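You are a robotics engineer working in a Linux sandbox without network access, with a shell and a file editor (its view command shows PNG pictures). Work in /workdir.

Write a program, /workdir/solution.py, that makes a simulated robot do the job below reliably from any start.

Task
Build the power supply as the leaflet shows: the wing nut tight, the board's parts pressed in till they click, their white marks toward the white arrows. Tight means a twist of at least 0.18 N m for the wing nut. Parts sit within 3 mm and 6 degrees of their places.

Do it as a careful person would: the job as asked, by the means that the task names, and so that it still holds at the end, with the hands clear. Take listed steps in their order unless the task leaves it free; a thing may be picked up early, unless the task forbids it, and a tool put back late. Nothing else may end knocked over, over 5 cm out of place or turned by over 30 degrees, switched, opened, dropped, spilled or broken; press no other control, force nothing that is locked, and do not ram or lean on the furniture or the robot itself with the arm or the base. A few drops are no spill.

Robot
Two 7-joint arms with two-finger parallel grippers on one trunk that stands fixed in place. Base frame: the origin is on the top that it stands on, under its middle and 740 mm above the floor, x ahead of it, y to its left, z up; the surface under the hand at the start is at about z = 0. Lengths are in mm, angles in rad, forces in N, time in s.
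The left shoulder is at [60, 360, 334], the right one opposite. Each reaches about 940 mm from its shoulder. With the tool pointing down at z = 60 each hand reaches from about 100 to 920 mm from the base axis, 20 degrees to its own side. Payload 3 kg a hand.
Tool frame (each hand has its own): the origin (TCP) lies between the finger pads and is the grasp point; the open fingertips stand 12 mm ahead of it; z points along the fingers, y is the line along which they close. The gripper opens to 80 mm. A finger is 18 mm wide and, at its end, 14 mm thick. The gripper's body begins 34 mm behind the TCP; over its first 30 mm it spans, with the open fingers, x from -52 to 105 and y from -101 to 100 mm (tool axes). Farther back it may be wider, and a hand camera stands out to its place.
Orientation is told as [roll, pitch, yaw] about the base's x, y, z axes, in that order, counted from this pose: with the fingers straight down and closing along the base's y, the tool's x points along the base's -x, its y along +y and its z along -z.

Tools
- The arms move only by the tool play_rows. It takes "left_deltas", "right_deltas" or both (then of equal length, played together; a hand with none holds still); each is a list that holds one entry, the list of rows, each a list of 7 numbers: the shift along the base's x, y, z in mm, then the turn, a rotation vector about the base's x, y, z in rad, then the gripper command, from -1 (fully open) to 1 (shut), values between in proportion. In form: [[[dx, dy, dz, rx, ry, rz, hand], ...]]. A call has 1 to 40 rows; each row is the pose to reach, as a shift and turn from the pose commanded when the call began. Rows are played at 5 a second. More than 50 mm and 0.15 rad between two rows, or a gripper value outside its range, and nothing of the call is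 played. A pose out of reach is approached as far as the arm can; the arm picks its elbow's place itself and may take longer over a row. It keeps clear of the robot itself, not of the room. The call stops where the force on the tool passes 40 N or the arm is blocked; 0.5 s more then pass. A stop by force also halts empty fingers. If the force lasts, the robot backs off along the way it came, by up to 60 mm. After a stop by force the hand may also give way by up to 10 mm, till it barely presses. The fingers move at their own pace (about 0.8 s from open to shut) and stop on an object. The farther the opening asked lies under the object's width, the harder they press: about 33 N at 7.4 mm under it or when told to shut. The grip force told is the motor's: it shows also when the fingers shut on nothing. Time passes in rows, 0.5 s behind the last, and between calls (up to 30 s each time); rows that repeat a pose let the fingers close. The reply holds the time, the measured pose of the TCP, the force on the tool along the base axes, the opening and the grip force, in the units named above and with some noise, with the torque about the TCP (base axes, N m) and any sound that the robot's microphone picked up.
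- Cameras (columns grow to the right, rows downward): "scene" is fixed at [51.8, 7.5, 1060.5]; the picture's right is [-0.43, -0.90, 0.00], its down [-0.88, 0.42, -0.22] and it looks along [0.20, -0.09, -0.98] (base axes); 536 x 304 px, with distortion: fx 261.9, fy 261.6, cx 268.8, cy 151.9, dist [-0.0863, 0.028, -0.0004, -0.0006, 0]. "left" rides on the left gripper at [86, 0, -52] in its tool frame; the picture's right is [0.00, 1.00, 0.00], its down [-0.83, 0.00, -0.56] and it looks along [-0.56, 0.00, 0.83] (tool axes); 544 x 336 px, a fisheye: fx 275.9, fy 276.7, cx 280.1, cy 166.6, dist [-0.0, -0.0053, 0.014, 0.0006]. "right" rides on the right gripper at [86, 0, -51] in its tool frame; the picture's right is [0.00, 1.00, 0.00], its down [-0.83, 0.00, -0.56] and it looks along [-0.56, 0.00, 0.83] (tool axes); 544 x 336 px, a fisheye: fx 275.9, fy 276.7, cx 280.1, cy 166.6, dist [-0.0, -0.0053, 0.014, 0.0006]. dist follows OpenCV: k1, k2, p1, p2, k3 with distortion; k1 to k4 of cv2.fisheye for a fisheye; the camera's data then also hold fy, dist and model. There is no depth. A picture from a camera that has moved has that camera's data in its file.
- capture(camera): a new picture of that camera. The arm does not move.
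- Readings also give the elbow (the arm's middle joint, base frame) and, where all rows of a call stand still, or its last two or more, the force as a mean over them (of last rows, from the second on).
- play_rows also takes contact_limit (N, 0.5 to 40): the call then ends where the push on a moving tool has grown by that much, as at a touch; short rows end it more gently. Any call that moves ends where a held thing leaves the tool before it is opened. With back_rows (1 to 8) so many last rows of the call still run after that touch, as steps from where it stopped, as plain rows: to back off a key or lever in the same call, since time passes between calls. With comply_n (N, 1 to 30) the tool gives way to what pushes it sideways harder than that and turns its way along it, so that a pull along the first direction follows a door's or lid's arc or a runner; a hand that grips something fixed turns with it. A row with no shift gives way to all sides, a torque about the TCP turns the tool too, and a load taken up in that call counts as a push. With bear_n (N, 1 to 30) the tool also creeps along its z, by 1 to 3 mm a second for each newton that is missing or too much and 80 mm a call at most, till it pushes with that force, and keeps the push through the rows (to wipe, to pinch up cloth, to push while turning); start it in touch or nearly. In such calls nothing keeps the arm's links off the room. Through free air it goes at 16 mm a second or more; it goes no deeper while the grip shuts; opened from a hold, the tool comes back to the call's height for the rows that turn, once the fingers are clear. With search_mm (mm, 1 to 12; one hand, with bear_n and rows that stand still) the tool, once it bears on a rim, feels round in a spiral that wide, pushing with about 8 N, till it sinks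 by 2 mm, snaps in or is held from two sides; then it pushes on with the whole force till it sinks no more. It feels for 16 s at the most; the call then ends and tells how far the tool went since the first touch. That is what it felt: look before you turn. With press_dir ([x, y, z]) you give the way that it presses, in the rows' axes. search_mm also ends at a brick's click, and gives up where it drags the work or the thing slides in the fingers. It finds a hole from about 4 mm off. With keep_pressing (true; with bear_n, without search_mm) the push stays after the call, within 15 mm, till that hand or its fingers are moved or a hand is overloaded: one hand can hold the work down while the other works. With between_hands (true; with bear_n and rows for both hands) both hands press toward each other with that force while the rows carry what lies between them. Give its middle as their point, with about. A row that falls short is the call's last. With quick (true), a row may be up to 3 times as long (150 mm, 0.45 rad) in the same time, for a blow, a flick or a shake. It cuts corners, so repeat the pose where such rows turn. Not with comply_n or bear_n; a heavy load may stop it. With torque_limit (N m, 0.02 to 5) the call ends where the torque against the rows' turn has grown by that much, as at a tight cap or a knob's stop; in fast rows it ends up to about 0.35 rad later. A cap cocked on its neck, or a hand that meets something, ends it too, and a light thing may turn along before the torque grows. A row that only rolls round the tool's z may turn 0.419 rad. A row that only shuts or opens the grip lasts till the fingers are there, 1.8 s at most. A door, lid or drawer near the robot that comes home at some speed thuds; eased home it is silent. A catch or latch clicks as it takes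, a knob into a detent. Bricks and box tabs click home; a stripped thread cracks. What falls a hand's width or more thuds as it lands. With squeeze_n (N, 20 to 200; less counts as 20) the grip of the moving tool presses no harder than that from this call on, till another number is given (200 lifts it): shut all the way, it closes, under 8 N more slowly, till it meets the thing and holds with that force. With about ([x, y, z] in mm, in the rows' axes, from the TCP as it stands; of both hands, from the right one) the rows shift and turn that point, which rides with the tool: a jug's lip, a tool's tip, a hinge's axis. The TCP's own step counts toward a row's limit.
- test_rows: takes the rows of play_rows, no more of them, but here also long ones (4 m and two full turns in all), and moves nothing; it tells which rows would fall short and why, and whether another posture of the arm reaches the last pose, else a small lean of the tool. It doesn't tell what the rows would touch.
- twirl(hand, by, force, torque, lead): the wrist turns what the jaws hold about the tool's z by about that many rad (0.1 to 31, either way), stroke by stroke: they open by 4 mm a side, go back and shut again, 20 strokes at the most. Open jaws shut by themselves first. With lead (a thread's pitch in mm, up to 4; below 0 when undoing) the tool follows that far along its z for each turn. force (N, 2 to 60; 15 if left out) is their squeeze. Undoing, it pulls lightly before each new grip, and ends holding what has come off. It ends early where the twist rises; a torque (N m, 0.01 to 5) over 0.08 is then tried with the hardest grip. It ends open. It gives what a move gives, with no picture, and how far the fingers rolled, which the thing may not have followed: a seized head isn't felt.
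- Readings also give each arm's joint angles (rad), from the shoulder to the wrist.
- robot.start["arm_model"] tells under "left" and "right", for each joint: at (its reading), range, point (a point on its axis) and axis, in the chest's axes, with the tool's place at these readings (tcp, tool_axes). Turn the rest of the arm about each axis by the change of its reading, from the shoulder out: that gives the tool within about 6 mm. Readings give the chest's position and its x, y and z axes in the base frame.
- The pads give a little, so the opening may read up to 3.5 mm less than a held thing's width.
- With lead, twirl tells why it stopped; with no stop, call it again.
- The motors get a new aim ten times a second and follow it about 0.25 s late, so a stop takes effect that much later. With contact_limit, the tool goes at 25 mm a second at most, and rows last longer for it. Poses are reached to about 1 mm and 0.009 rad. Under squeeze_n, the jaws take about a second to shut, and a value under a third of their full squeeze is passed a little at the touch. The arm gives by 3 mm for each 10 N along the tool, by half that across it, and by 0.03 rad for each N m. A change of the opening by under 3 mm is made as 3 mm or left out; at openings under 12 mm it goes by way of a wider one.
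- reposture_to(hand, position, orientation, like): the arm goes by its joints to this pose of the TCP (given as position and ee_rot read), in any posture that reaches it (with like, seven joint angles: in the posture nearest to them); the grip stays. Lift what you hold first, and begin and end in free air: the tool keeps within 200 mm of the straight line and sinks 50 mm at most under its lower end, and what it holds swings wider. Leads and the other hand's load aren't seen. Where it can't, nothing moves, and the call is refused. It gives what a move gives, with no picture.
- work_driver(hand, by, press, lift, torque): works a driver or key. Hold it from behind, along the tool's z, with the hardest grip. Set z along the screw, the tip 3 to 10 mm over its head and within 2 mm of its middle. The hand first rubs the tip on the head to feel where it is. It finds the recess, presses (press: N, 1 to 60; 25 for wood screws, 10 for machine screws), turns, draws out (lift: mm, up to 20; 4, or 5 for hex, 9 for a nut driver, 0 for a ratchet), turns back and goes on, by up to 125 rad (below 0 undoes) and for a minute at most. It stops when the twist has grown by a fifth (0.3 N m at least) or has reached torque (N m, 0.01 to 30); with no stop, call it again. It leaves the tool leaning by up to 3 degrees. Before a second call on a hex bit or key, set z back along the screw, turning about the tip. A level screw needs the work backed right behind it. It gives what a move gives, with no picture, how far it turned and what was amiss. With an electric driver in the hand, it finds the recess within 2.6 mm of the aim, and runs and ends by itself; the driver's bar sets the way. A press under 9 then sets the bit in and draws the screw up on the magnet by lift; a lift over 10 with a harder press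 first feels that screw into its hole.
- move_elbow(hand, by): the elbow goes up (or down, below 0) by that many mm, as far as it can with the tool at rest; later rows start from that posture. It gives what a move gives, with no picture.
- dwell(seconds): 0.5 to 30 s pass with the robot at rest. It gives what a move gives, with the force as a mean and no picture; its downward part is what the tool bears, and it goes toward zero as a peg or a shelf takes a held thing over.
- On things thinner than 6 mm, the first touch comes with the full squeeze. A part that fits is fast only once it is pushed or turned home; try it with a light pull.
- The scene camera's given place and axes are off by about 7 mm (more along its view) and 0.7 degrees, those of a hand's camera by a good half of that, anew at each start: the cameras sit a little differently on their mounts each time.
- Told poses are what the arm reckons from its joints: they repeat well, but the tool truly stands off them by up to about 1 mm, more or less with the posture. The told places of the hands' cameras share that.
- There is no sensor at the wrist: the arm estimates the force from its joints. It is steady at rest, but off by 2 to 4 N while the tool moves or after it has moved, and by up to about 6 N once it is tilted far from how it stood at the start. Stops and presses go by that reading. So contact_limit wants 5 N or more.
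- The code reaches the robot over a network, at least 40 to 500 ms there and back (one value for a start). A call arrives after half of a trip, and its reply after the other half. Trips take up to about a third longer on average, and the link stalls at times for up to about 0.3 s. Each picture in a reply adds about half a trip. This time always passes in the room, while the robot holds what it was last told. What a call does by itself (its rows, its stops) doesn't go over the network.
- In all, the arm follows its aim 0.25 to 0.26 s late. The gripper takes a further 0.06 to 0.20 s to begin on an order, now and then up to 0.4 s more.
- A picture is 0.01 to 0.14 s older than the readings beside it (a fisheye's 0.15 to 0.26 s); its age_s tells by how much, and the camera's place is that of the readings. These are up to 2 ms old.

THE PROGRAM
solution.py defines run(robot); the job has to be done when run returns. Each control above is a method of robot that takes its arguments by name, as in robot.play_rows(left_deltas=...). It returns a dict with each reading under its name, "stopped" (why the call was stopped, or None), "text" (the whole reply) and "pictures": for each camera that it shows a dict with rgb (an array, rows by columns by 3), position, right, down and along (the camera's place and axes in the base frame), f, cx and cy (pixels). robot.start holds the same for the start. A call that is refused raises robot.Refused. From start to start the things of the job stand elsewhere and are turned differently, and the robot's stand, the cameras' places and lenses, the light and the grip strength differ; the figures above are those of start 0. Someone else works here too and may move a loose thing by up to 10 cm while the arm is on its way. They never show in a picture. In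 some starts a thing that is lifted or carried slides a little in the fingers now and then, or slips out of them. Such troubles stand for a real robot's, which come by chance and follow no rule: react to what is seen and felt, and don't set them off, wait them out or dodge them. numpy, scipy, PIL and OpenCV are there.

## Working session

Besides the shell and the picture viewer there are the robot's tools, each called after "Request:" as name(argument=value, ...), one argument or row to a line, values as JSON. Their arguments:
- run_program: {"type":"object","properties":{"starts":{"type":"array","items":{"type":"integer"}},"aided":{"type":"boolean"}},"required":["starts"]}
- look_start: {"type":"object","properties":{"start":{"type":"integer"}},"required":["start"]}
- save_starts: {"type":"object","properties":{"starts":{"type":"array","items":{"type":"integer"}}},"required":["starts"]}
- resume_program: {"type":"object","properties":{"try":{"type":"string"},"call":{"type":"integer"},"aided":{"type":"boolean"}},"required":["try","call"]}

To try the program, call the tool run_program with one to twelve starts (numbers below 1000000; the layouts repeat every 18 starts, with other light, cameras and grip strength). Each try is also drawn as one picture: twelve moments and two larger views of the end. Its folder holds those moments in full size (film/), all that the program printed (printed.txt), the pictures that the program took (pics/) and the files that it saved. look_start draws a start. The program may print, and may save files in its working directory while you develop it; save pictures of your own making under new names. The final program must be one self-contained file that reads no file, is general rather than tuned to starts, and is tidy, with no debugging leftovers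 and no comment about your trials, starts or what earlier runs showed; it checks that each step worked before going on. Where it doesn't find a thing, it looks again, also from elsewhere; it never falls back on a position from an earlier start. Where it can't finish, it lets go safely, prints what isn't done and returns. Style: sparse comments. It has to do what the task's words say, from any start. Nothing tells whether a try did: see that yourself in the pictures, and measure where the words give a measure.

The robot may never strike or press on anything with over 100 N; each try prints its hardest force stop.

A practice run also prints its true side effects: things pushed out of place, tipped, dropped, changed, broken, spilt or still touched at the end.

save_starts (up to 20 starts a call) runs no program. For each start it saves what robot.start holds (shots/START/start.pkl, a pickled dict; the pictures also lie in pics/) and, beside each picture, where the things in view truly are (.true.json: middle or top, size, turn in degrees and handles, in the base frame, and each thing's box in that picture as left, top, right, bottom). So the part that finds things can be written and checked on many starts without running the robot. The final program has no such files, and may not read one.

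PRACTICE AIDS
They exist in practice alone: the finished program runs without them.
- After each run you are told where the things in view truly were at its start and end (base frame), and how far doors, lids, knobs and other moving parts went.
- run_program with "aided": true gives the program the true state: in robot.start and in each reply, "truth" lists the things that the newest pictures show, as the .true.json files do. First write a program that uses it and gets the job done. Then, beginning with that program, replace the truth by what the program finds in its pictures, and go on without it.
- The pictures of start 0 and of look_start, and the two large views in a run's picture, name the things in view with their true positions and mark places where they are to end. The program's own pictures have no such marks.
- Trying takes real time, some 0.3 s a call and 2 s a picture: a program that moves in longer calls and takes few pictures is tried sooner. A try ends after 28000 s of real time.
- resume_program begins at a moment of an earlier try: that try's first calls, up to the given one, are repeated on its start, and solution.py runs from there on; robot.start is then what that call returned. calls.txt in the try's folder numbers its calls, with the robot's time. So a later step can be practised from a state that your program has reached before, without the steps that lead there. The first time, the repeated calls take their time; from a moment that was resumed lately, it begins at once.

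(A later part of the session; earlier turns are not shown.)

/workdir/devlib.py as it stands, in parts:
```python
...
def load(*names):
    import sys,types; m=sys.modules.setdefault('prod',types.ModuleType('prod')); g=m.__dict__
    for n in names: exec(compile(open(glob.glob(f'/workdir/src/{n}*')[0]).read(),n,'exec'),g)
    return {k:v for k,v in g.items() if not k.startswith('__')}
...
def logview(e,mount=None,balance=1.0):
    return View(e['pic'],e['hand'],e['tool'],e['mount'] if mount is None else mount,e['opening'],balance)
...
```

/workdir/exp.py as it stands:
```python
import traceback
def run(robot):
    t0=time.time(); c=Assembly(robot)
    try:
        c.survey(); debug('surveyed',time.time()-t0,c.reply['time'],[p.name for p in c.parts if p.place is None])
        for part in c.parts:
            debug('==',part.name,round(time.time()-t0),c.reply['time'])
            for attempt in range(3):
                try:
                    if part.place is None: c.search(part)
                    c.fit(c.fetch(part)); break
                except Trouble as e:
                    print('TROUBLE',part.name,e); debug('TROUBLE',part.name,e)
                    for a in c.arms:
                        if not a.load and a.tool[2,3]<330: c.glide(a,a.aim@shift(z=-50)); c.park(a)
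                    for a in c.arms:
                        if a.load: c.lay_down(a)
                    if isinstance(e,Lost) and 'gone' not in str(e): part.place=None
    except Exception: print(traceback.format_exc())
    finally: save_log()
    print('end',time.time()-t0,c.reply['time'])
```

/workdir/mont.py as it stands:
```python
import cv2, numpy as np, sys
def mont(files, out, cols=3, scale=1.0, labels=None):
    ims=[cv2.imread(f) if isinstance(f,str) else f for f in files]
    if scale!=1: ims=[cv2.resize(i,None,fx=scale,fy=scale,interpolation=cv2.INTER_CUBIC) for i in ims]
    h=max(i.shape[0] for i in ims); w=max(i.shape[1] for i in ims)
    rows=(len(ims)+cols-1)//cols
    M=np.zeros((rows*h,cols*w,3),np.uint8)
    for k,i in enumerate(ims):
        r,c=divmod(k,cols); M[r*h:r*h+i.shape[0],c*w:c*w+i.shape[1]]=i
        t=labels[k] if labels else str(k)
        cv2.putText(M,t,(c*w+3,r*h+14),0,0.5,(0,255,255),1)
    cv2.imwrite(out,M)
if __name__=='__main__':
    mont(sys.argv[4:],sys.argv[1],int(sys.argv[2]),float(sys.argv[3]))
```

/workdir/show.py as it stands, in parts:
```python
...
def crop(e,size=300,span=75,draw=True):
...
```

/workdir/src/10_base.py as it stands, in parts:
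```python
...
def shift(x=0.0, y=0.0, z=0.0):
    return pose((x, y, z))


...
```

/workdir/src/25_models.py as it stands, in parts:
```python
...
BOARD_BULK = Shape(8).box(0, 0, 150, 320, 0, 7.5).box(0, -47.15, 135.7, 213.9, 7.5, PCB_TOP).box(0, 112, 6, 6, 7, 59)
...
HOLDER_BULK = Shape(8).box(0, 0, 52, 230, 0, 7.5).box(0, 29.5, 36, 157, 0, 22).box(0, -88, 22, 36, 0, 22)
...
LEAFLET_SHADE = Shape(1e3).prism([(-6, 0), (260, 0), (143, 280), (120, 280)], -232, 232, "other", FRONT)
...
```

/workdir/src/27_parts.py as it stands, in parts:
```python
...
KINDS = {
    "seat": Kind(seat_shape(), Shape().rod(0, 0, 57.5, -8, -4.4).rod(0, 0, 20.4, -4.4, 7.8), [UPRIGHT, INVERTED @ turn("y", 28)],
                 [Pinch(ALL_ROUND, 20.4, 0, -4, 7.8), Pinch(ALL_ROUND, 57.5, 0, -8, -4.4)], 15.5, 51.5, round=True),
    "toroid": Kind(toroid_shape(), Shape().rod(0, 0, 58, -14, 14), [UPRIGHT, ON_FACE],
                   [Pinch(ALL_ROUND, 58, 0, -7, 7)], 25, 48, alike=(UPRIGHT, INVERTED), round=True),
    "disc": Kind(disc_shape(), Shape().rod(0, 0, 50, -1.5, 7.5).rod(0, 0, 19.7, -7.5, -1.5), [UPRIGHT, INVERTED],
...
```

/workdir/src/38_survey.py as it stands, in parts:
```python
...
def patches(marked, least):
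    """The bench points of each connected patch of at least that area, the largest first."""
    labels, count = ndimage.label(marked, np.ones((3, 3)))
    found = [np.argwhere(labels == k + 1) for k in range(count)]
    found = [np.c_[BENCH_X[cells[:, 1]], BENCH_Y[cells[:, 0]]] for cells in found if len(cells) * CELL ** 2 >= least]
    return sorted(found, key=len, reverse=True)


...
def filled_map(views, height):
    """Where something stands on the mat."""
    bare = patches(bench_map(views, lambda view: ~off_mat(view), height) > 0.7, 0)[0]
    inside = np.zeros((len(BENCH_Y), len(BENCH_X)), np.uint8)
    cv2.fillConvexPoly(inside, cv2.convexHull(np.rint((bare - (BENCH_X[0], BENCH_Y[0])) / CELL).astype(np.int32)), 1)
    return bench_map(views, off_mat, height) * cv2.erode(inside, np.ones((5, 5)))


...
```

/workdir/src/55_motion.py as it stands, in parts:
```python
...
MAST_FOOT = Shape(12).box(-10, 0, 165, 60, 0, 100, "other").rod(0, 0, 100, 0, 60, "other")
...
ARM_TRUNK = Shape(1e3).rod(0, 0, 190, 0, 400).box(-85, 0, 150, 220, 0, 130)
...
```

View /workdir/tmp/a.png

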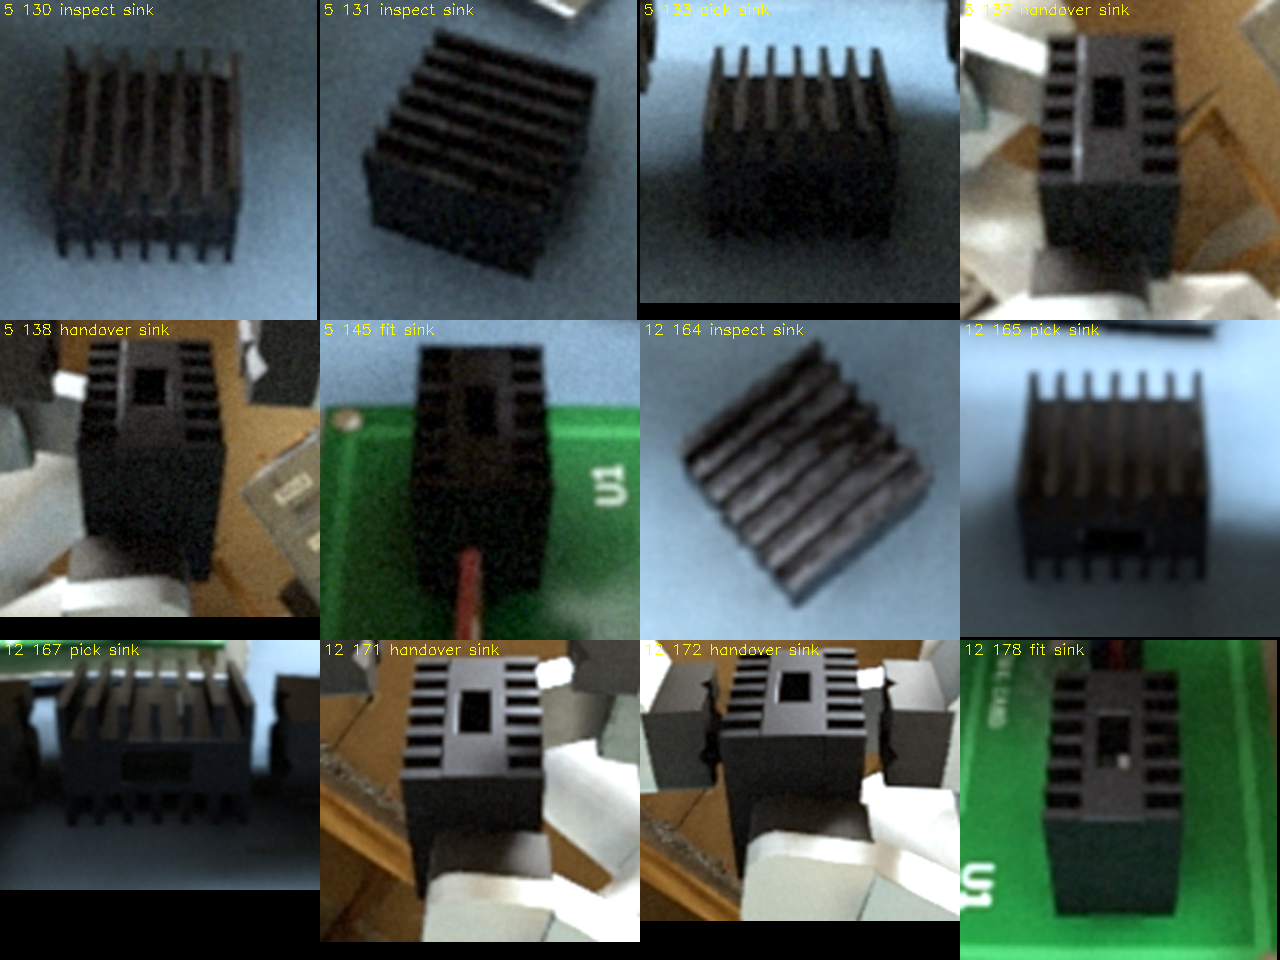

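```bash
cd /workdir
grep -n -A28 "TROUBLE capacitor it is not where" runs/014_start12/dbg.txt | cut -c1-150 | head -24; python - <<'E'
import sys; sys.path.insert(0,'/workdir')
from devlib import *
L=pickle.load(open('runs/014_start12/log.pkl','rb'))
I=[i for i,e in enumerate(L) if e['tag']=='survey']; print(I)
V=[logview(L[i],balance=L[i]['balance']) for i in I[8:16]]
e=L[I[8]]
masks=[(MAST_FOOT, np.eye(4)), (ARM_TRUNK, shift(60, 360)), (ARM_TRUNK, shift(60, -360)),(BOARD_BULK,e['board']),(LEAFLET_SHADE,e['fixed'][0]),(HOLDER_BULK,e['fixed'][1])]
masks+=[(KINDS[n].bulk,p if p is not None else e['board']@f) for n,p,f in e['parts'] if p is not None or f is not None]
for v in V: v.hiding=masks
F=filled_map(V,6); print([(n,None if p is None else p[:2,3].round()) for n,p,f in e['parts']])
im=cv2.resize((np.clip(F,0,1)*255).astype(np.uint8).T[::-1,::-1],None,fx=2,fy=2,interpolation=cv2.INTER_NEAREST)
mont([cv2.cvtColor(im,cv2.COLOR_GRAY2BGR)]+[cv2.rotate(L[i]['pic']['rgb'][...,::-1],cv2.ROTATE_180) for i in I[12:16:3]],'tmp/a.png',2,1)
for s in patches(F>0.6,30): print(s.mean(0).round(),len(s)*9)
E
```

```text
163:  . TROUBLE capacitor it is not where it was
164-  . 0 [ 470.18 -329.41] 0.0 [0.] [0.]
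165-  . 0 [ 470.18 -329.41] 0.0 [0.] [0.]
166-  . 0 [ 470.67 -329.12] 0.0 [0.] [0.]
167-  . 0 [ 470.67 -329.12] 0.0 [0.] [0.]
168-  . 0 [ 470.79 -328.97] 0.0 [0.] [0.]
169-  . 0 [ 470.79 -328.97] 0.0 [0.] [0.]
170-  . TROUBLE capacitor it is nowhere to be seen
171-  . 0 [ 470.38 -329.02] 0.0 [0.] [0.]
172-  . 0 [ 470.38 -329.02] 0.0 [0.] [0.]
173-  . 0 [ 470.79 -329.15] 0.0 [0.] [0.]
174-  . 0 [ 470.79 -329.15] 0.0 [0.] [0.]
175-  . 0 [ 470.8  -329.13] 0.0 [0.] [0.]
176-  . 0 [ 470.8  -329.13] 0.0 [0.] [0.]
177-  . TROUBLE capacitor it is nowhere to be seen
178-  . == card 438 902.7
179-  . inspect card 0.76 1.31 [ 309.84 -266.77   35.18] 2.04 [2.84 0.23 0.18]
180-  . choice 0.06 0.34 0.28 0
181-  . plan left (0, 270, 0) [ 0.   0.  19.5] 0.06 14.7 None
182-  . close_in 75 0.59 0.37 [ 0.08  0.16 -0.05  0.02  0.39 -0.37] [2.92 0.4  0.14]
183-  . close_in 28 0.69 0.42 [-0.18 -0.08  0.09 -0.07  0.66 -0.24] [2.73 0.32 0.22]
184-  . close_in 0 0.69 0.27 [-0.02 -0.2   0.08  0.08 -0.14 -0.03] [2.71 0.12 0.3 ]
185-  . grip 0.8 1.7 [-0.45  0.03  0.3  -0.08 -0.18  0.27] 39.8
186-  . load 0.8 0.53 0.57  [ 0.03  0.14 -0.23] 0.61 [16.05 -0.09 -5.29] 43.92 [2.3  0.1  0.53]
[0, 1, 2, 3, 4, 5, 6, 7, 105, 106, 107, 108, 109, 110, 111, 112, 113, 114, 115, 116, 117, 118, 119, 120, 121, 122, 123, 124, 125, 126, 127, 128, 129, 130, 131, 132, 133, 134, 135, 136, 137, 138, 139, 140, 141, 142, 143, 144, 145, 146, 147, 148, 149, 150, 151, 152, 233, 234, 235, 236, 237, 238, 239, 240, 245, 246, 247, 248, 249, 250, 251, 252]
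[('seat', None), ('toroid', None), ('disc', None), ('nut', array([ 520., -478.])), ('capacitor', None), ('capacitor', None), ('card', array([ 308., -268.])), ('sink', array([ 206., -124.])), ('fuse', array([ 251., -308.])), ('relay', array([447.,  78.])), ('knob', array([ 416., -384.])), ('plug', array([446., -35.]))]
[ 470. -329.] 918
[447.  98.] 72
[442.  58.] 36
```

View /workdir/tmp/a.png

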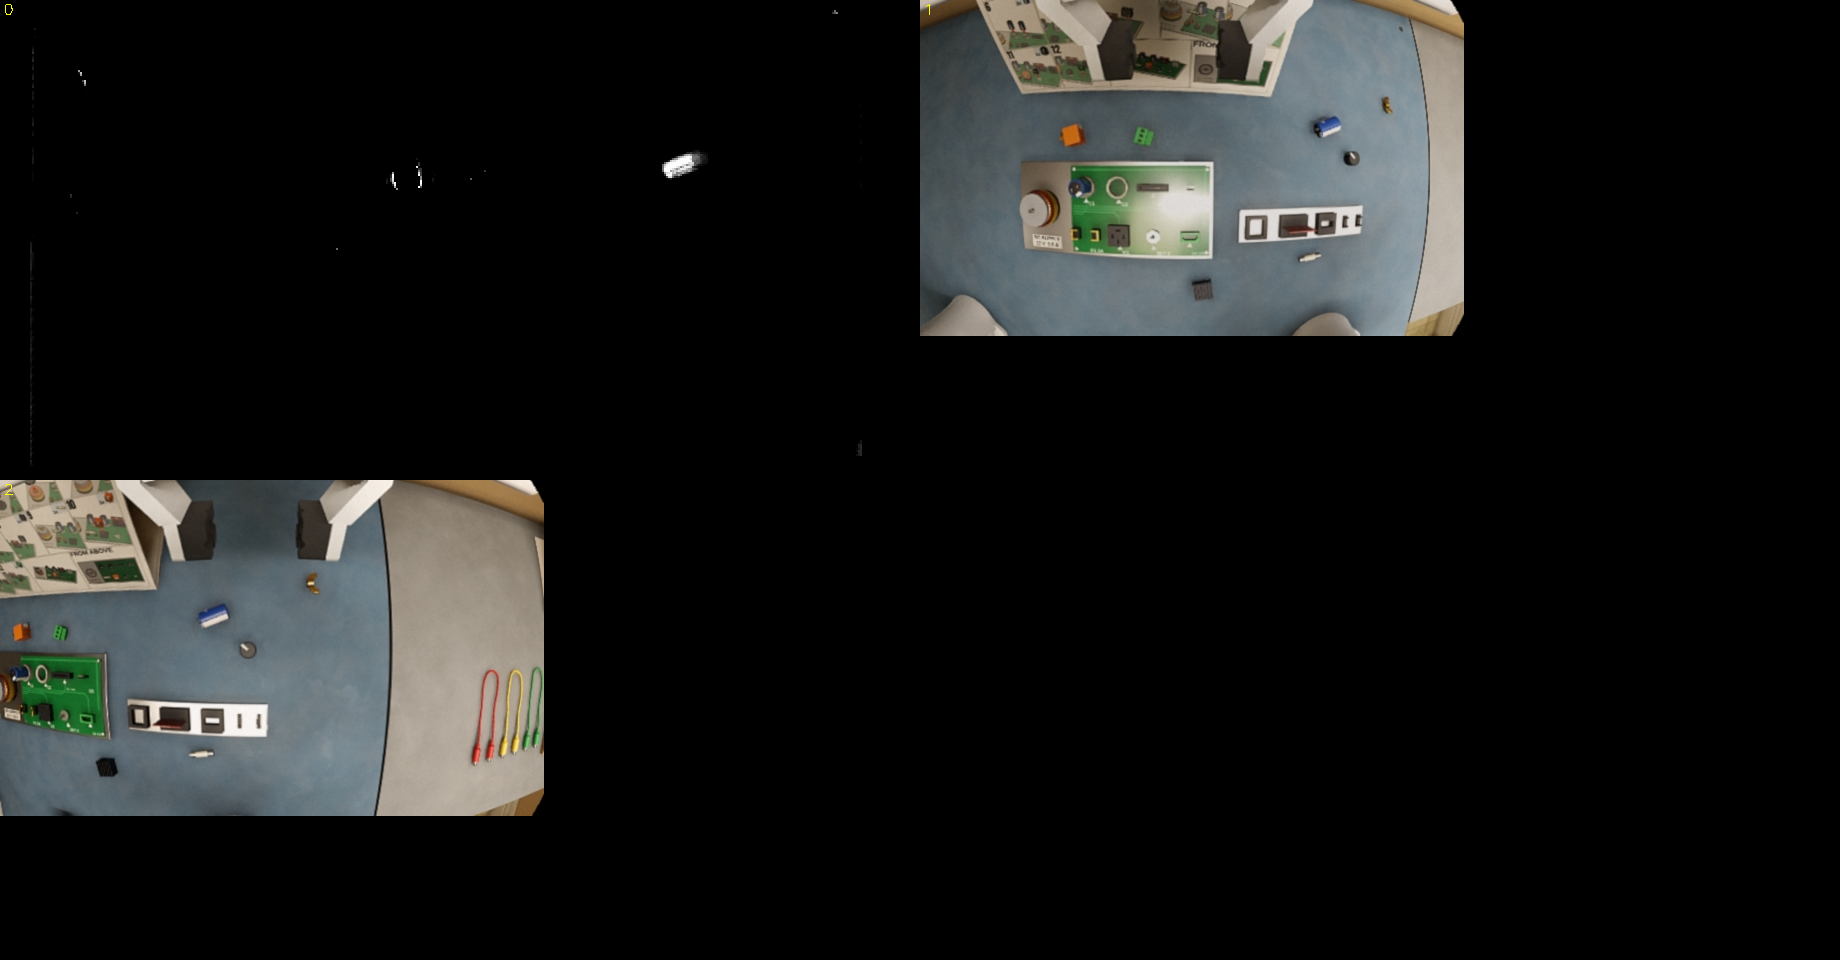

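```bash
cd /workdir && python - <<'E'
import sys; sys.path.insert(0,'/workdir')
from show import *
ims=[];lab=[]
for run,I in (('014_start12',None),('014_start5',None)):
    L=pickle.load(open(f'runs/{run}/log.pkl','rb'))
    I=[i for i,e in enumerate(L) if 'capacitor' in e['tag']]
    print(run,[(i,L[i]['tag'][:3]) for i in I])
L=pickle.load(open(f'runs/014_start12/log.pkl','rb'))
I=[i for i,e in enumerate(L) if 'capacitor' in e['tag']]
for i in (I[0],I[1],I[7],I[10],I[11],I[12]): ims.append(crop(L[i],300,62)); lab.append(f"12 {i} {L[i]['tag']}")
L=pickle.load(open(f'runs/014_start5/log.pkl','rb'))
for i in (97,98,102,103,109,113): ims.append(crop(L[i],300,62)); lab.append(f"5 {i} {L[i]['tag']}")
mont(ims,'tmp/a.png',4,labels=lab)
E
```

```text
014_start12 [(87, 'ins'), (88, 'ins'), (89, 'pic'), (90, 'pic'), (91, 'pic'), (92, 'pic'), (93, 'han'), (94, 'han'), (95, 'han'), (96, 'han'), (97, 'han'), (98, 'fit'), (99, 'fit'), (100, 'fit'), (101, 'fit'), (102, 'fit'), (103, 'ins'), (104, 'ins')]
014_start5 [(80, 'ins'), (81, 'ins'), (82, 'pic'), (83, 'pic'), (84, 'pic'), (85, 'pic'), (86, 'han'), (87, 'han'), (88, 'han'), (89, 'han'), (90, 'han'), (91, 'fit'), (92, 'fit'), (93, 'fit'), (94, 'fit'), (95, 'fit'), (96, 'fit'), (97, 'ins'), (98, 'ins'), (99, 'pic'), (100, 'pic'), (101, 'pic'), (102, 'ins'), (103, 'ins'), (104, 'pic'), (105, 'pic'), (106, 'pic'), (107, 'pic'), (108, 'han'), (109, 'han'), (110, 'han'), (111, 'han'), (112, 'han'), (113, 'fit'), (114, 'fit'), (115, 'fit'), (116, 'fit'), (117, 'fit'), (118, 'fit')]
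```

View /workdir/tmp/a.png

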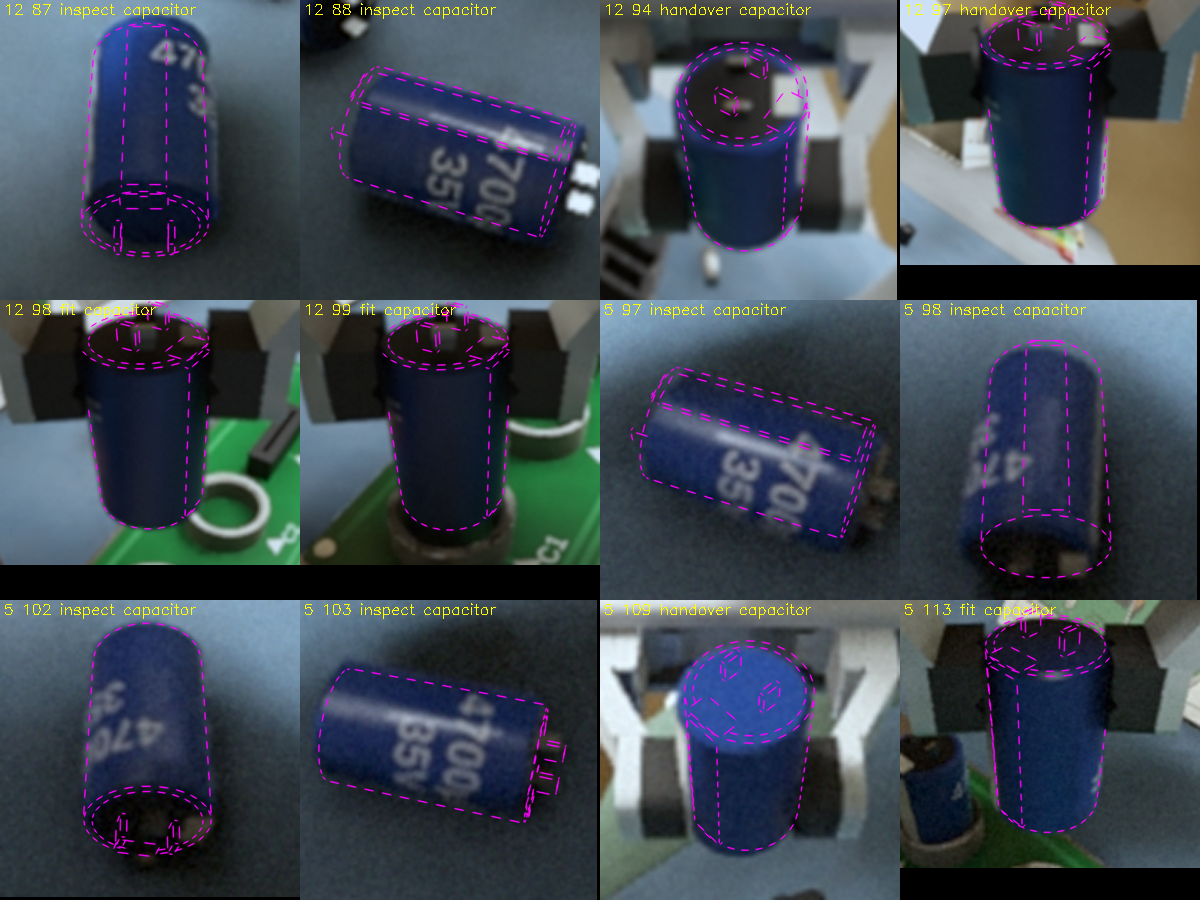

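```bash
cd /workdir && wc -l src/*.py exp.py && cat mk.sh && cat src/10_base.py src/15_debug.py src/20_shape.py
```

```text
    70 src/10_base.py
    12 src/15_debug.py
   113 src/20_shape.py
    75 src/25_models.py
   137 src/27_parts.py
   156 src/30_view.py
    57 src/32_search.py
    28 src/34_calib.py
    90 src/36_locate.py
   156 src/38_survey.py
   103 src/45_grasp.py
   101 src/50_arm.py
   215 src/55_motion.py
   149 src/60_bench.py
   181 src/70_looking.py
   211 src/75_handling.py
    60 src/80_fitting.py
    21 exp.py
  1935 total
#!/bin/sh
cd /workdir; cat src/[0-8]*.py "$@" > solution.py; python -c "import solution"
"""Builds the power supply with two arms, guided by the hand cameras. Lengths are in mm."""
from dataclasses import dataclass, field
from functools import cache, cached_property

import cv2
import numpy as np
from scipy import ndimage
from scipy.optimize import least_squares, linear_sum_assignment
from scipy.spatial.transform import Rotation

HANDS = ("left", "right")
UP = np.array([0.0, 0.0, 1.0])


class Trouble(Exception):
    """A step did not work."""


# ---------------------------------------------------------------- poses (4 x 4 matrices)

def pose(position=(0, 0, 0), axes=np.eye(3)):
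    result = np.eye(4)
    result[:3, :3], result[:3, 3] = axes, position
    return result


def shift(x=0.0, y=0.0, z=0.0):
    return pose((x, y, z))


def turn(axes, degrees):
    return pose(axes=Rotation.from_euler(axes, degrees, degrees=True).as_matrix())


def twist(six):
    return pose(six[:3], Rotation.from_rotvec(six[3:6]).as_matrix())


def inverse(frame):
    return pose(-frame[:3, :3].T @ frame[:3, 3], frame[:3, :3].T)


def carry(frame, points):
    return np.asarray(points) @ frame[:3, :3].T + frame[:3, 3]


def unit(vectors):
    return vectors / (np.linalg.norm(vectors, axis=-1, keepdims=True) + 1e-12)


def grid(*axes):
    return np.stack(np.meshgrid(*axes), -1).reshape(-1, len(axes))


def gap(first, second):
    """Distance in mm and angle in degrees between two poses."""
    step = inverse(first) @ second
    return np.linalg.norm(step[:3, 3]), np.degrees(Rotation.from_matrix(step[:3, :3]).magnitude())


def heading(vector):
    return np.degrees(np.arctan2(vector[1], vector[0]))


def lean(frame):
    return np.degrees(np.arccos(np.clip(frame[2, 2], -1, 1)))


DOWN = turn("y", 180)

import pickle, time
np.set_printoptions(precision=2, suppress=True, linewidth=170)
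LOG = []
TAG = [""]
np.set_printoptions(legacy="1.25")
DBG = open("dbg.txt", "w") if __name__ not in ("prod",) else None
def debug(*a):
    print("  .", *[round(float(x), 2) if isinstance(x, (float, np.floating)) else x for x in a], flush=True, file=DBG)
def record(view, picture, cell):
    LOG.append(dict(tag=TAG[0], pic=picture, hand=view.hand, tool=view.tool, mount=view.mount, opening=view.opening, joints=cell.arms[HANDS.index(view.hand)].joints, told=cell.arms[HANDS.index(view.hand)].tool, truth=cell.reply.get("truth"), time=cell.reply["time"], balance=cell.arms[HANDS.index(view.hand)].balance, board=getattr(cell, "board", None), load=[a.load and (a.load.part.name, a.load.held) for a in cell.arms], tools=[(a.tool, a.opening) for a in cell.arms], parts=[(p.name, p.place, p.fitted) for p in cell.parts], fixed=(cell.leaflet, cell.holder)))
def save_log():
    pickle.dump(LOG, open("log.pkl", "wb"))

# ---------------------------------------------------------------- shapes

# Colour under the bench's usual light, spread of its hue, spread of its brightness (both as logarithms).
PAINTS = {
    "mat": ((90, 115, 135), 0.07, 0.40), "pcb": ((28, 112, 45), 0.35, 0.40), "trace": ((55, 160, 85), 0.35, 0.40),
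    "white": ((185, 180, 168), 0.08, 0.35), "black": ((40, 38, 38), 0.10, 0.55), "hole": ((12, 12, 12), 0.15, 0.60),
    "steel": ((135, 128, 120), 0.08, 0.60), "brass": ((135, 100, 35), 0.22, 0.55), "green": ((52, 125, 55), 0.20, 0.50),
    "orange": ((205, 115, 40), 0.20, 0.40), "blue": ((28, 50, 115), 0.20, 0.45), "red": ((100, 26, 26), 0.25, 0.45),
    "copper": ((125, 55, 20), 0.25, 0.55), "yellow": ((115, 92, 28), 0.20, 0.45), "grey": ((115, 110, 105), 0.06, 0.40),
    "paper": ((150, 145, 125), 0.20, 0.50), "other": ((110, 110, 110), 0.60, 0.90),
}
METALS = ("steel", "brass", "copper")
PAINT = {name: index for index, name in enumerate(PAINTS)}
COLOURS, HUE_SPREAD, SHADE_SPREAD = (np.array(column, float) for column in zip(*PAINTS.values()))
SHADE_UNKNOWN = np.isin(np.arange(len(PAINTS)), [PAINT["steel"], PAINT["other"]])


def circle(x, y, radius, corners=24):
    angles = (np.arange(corners) + 0.5) * 2 * np.pi / corners
    radius = radius * (1 + (np.pi / corners) ** 2 / 3)
    return np.c_[x + radius * np.cos(angles), y + radius * np.sin(angles)]


def rectangle(x, y, dx, dy):
    return np.array([[-1, -1], [1, -1], [1, 1], [-1, 1]]) * (dx / 2, dy / 2) + (x, y)


class Shape:
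    """Painted convex prisms. Their edges are kept as short pieces, with the faces that meet there."""

    def __init__(self, piece=4.0):
        self.piece = piece
        self.planes, self.starts, self.paints = np.zeros((0, 4)), [], []
        self.ends, self.faces, self.smooth = np.zeros((0, 2, 3)), np.zeros((0, 2, 3)), np.zeros(0, bool)
        self.corners, self.balls = np.zeros((0, 3)), np.zeros((0, 4))

    def prism(self, outline, low, high, paint, frame=np.eye(4), taper=1.0):
        outline = np.asarray(outline, float)
        after = np.roll(outline, -1, 0)
        if np.sum(outline[:, 0] * after[:, 1] - outline[:, 1] * after[:, 0]) < 0:
            return self.prism(outline[::-1], low, high, paint, frame, taper)
        count, axis = len(outline), frame[:3, 2]
        tapered = outline.mean(0) + taper * (outline - outline.mean(0))
        bottom, top = (carry(frame, np.c_[rim, np.full(count, z)]) for rim, z in ((outline, low), (tapered, high)))
        sides = unit(np.cross(np.roll(top, -1, 0) - top, top - bottom))
        normals, corners = np.vstack([sides, axis, -axis]), np.vstack([bottom, top])
        reach = np.sum(normals * np.vstack([top, top[0], bottom[0]]), 1)
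        self.starts.append(len(self.planes))
        self.paints.append(PAINT[paint])
        self.planes = np.vstack([self.planes, np.c_[normals, reach]])
        self.corners = np.vstack([self.corners, corners])
        middle = corners.mean(0)
        self.balls = np.vstack([self.balls, np.r_[middle, np.linalg.norm(corners - middle, axis=1).max()]])
        edges = [(top[i - 1], top[i], sides[i - 1], axis, False) for i in range(count)]
        if high - low > 0.5:
            edges += [(bottom[i - 1], bottom[i], sides[i - 1], -axis, False) for i in range(count)]
            edges += [(bottom[i], top[i], sides[i - 1], sides[i], count > 10) for i in range(count)]
        ends, faces, smooth = [], [], []
        for first, last, face, other_face, rounded in edges:
            stops = np.linspace(first, last, 2 + max(int(np.linalg.norm(last - first) / self.piece - 0.37), 0))
            ends += list(zip(stops[:-1], stops[1:]))
            faces += [(face, other_face)] * (len(stops) - 1)
            smooth += [rounded] * (len(stops) - 1)
        self.ends, self.faces = np.vstack([self.ends, ends]), np.vstack([self.faces, faces])
        self.smooth = np.r_[self.smooth, smooth]
        return self

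    def box(self, x, y, dx, dy, low, high, paint="other", frame=np.eye(4)):
        return self.prism(rectangle(x, y, dx, dy), low, high, paint, frame)

    def rod(self, x, y, diameter, low, high, paint="other", frame=np.eye(4), taper=1.0):
        return self.prism(circle(x, y, diameter / 2, 24 if diameter > 9 else 12), low, high, paint, frame, taper)

    def mark(self, outline, level, paint, frame=np.eye(4)):
        return self.prism(outline, level - 0.05, level + 0.05, paint, frame)

    def distance(self, place, points):
        """How far the points are from the shape at that place, at least."""
        heights = carry(inverse(place), points) @ self.planes[:, :3].T - self.planes[:, 3]
        return np.maximum.reduceat(heights, self.starts, -1).min(-1)

    def cast(self, place, rays):
        """Depth, paint and normal where unit rays from the origin meet the shape at that place."""
        normals = (self.planes[:, :3] @ place[:3, :3].T).astype(np.float32)
        reach = (self.planes[:, 3] + normals @ place[:3, 3]).astype(np.float32)
        rays, centres = rays.astype(np.float32), carry(place, self.balls[:, :3])
        passing = (centres @ rays.T) ** 2 > (np.sum(centres ** 2, 1) - self.balls[:, 3] ** 2)[:, None]
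        depth, paint, face = np.full(len(rays), np.inf), np.zeros(len(rays), int), np.zeros(len(rays), int)
        for first, last, colour, near in zip(self.starts, self.starts[1:] + [None], self.paints, passing):
            index = np.flatnonzero(near)
            if not len(index):
                continue
            slope = normals[first:last] @ rays[index].T + np.float32(1e-12)
            crossing = reach[first:last, None] / slope
            entering = np.where(slope < 0, crossing, -np.inf)
            entry = entering.max(0)
            hit = (entry > 0) & (entry < np.where(slope > 0, crossing, np.inf).min(0)) & (entry < depth[index])
            index = index[hit]
            depth[index], paint[index], face[index] = entry[hit], colour, first + entering[:, hit].argmax(0)
        return depth, paint, normals[face]


def cast(things, rays, background="other"):
    depth, paint = np.full(len(rays), np.inf), np.full(len(rays), PAINT[background])
    normal, owner = np.zeros((len(rays), 3)), np.full(len(rays), -1)
    for index, (shape, place) in enumerate(things):
        hit, hit_paint, hit_normal = shape.cast(place, rays)
        nearer = hit < depth
        depth[nearer], paint[nearer], normal[nearer] = hit[nearer], hit_paint[nearer], hit_normal[nearer]
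        owner[nearer] = index
    return depth, paint, normal, owner
```

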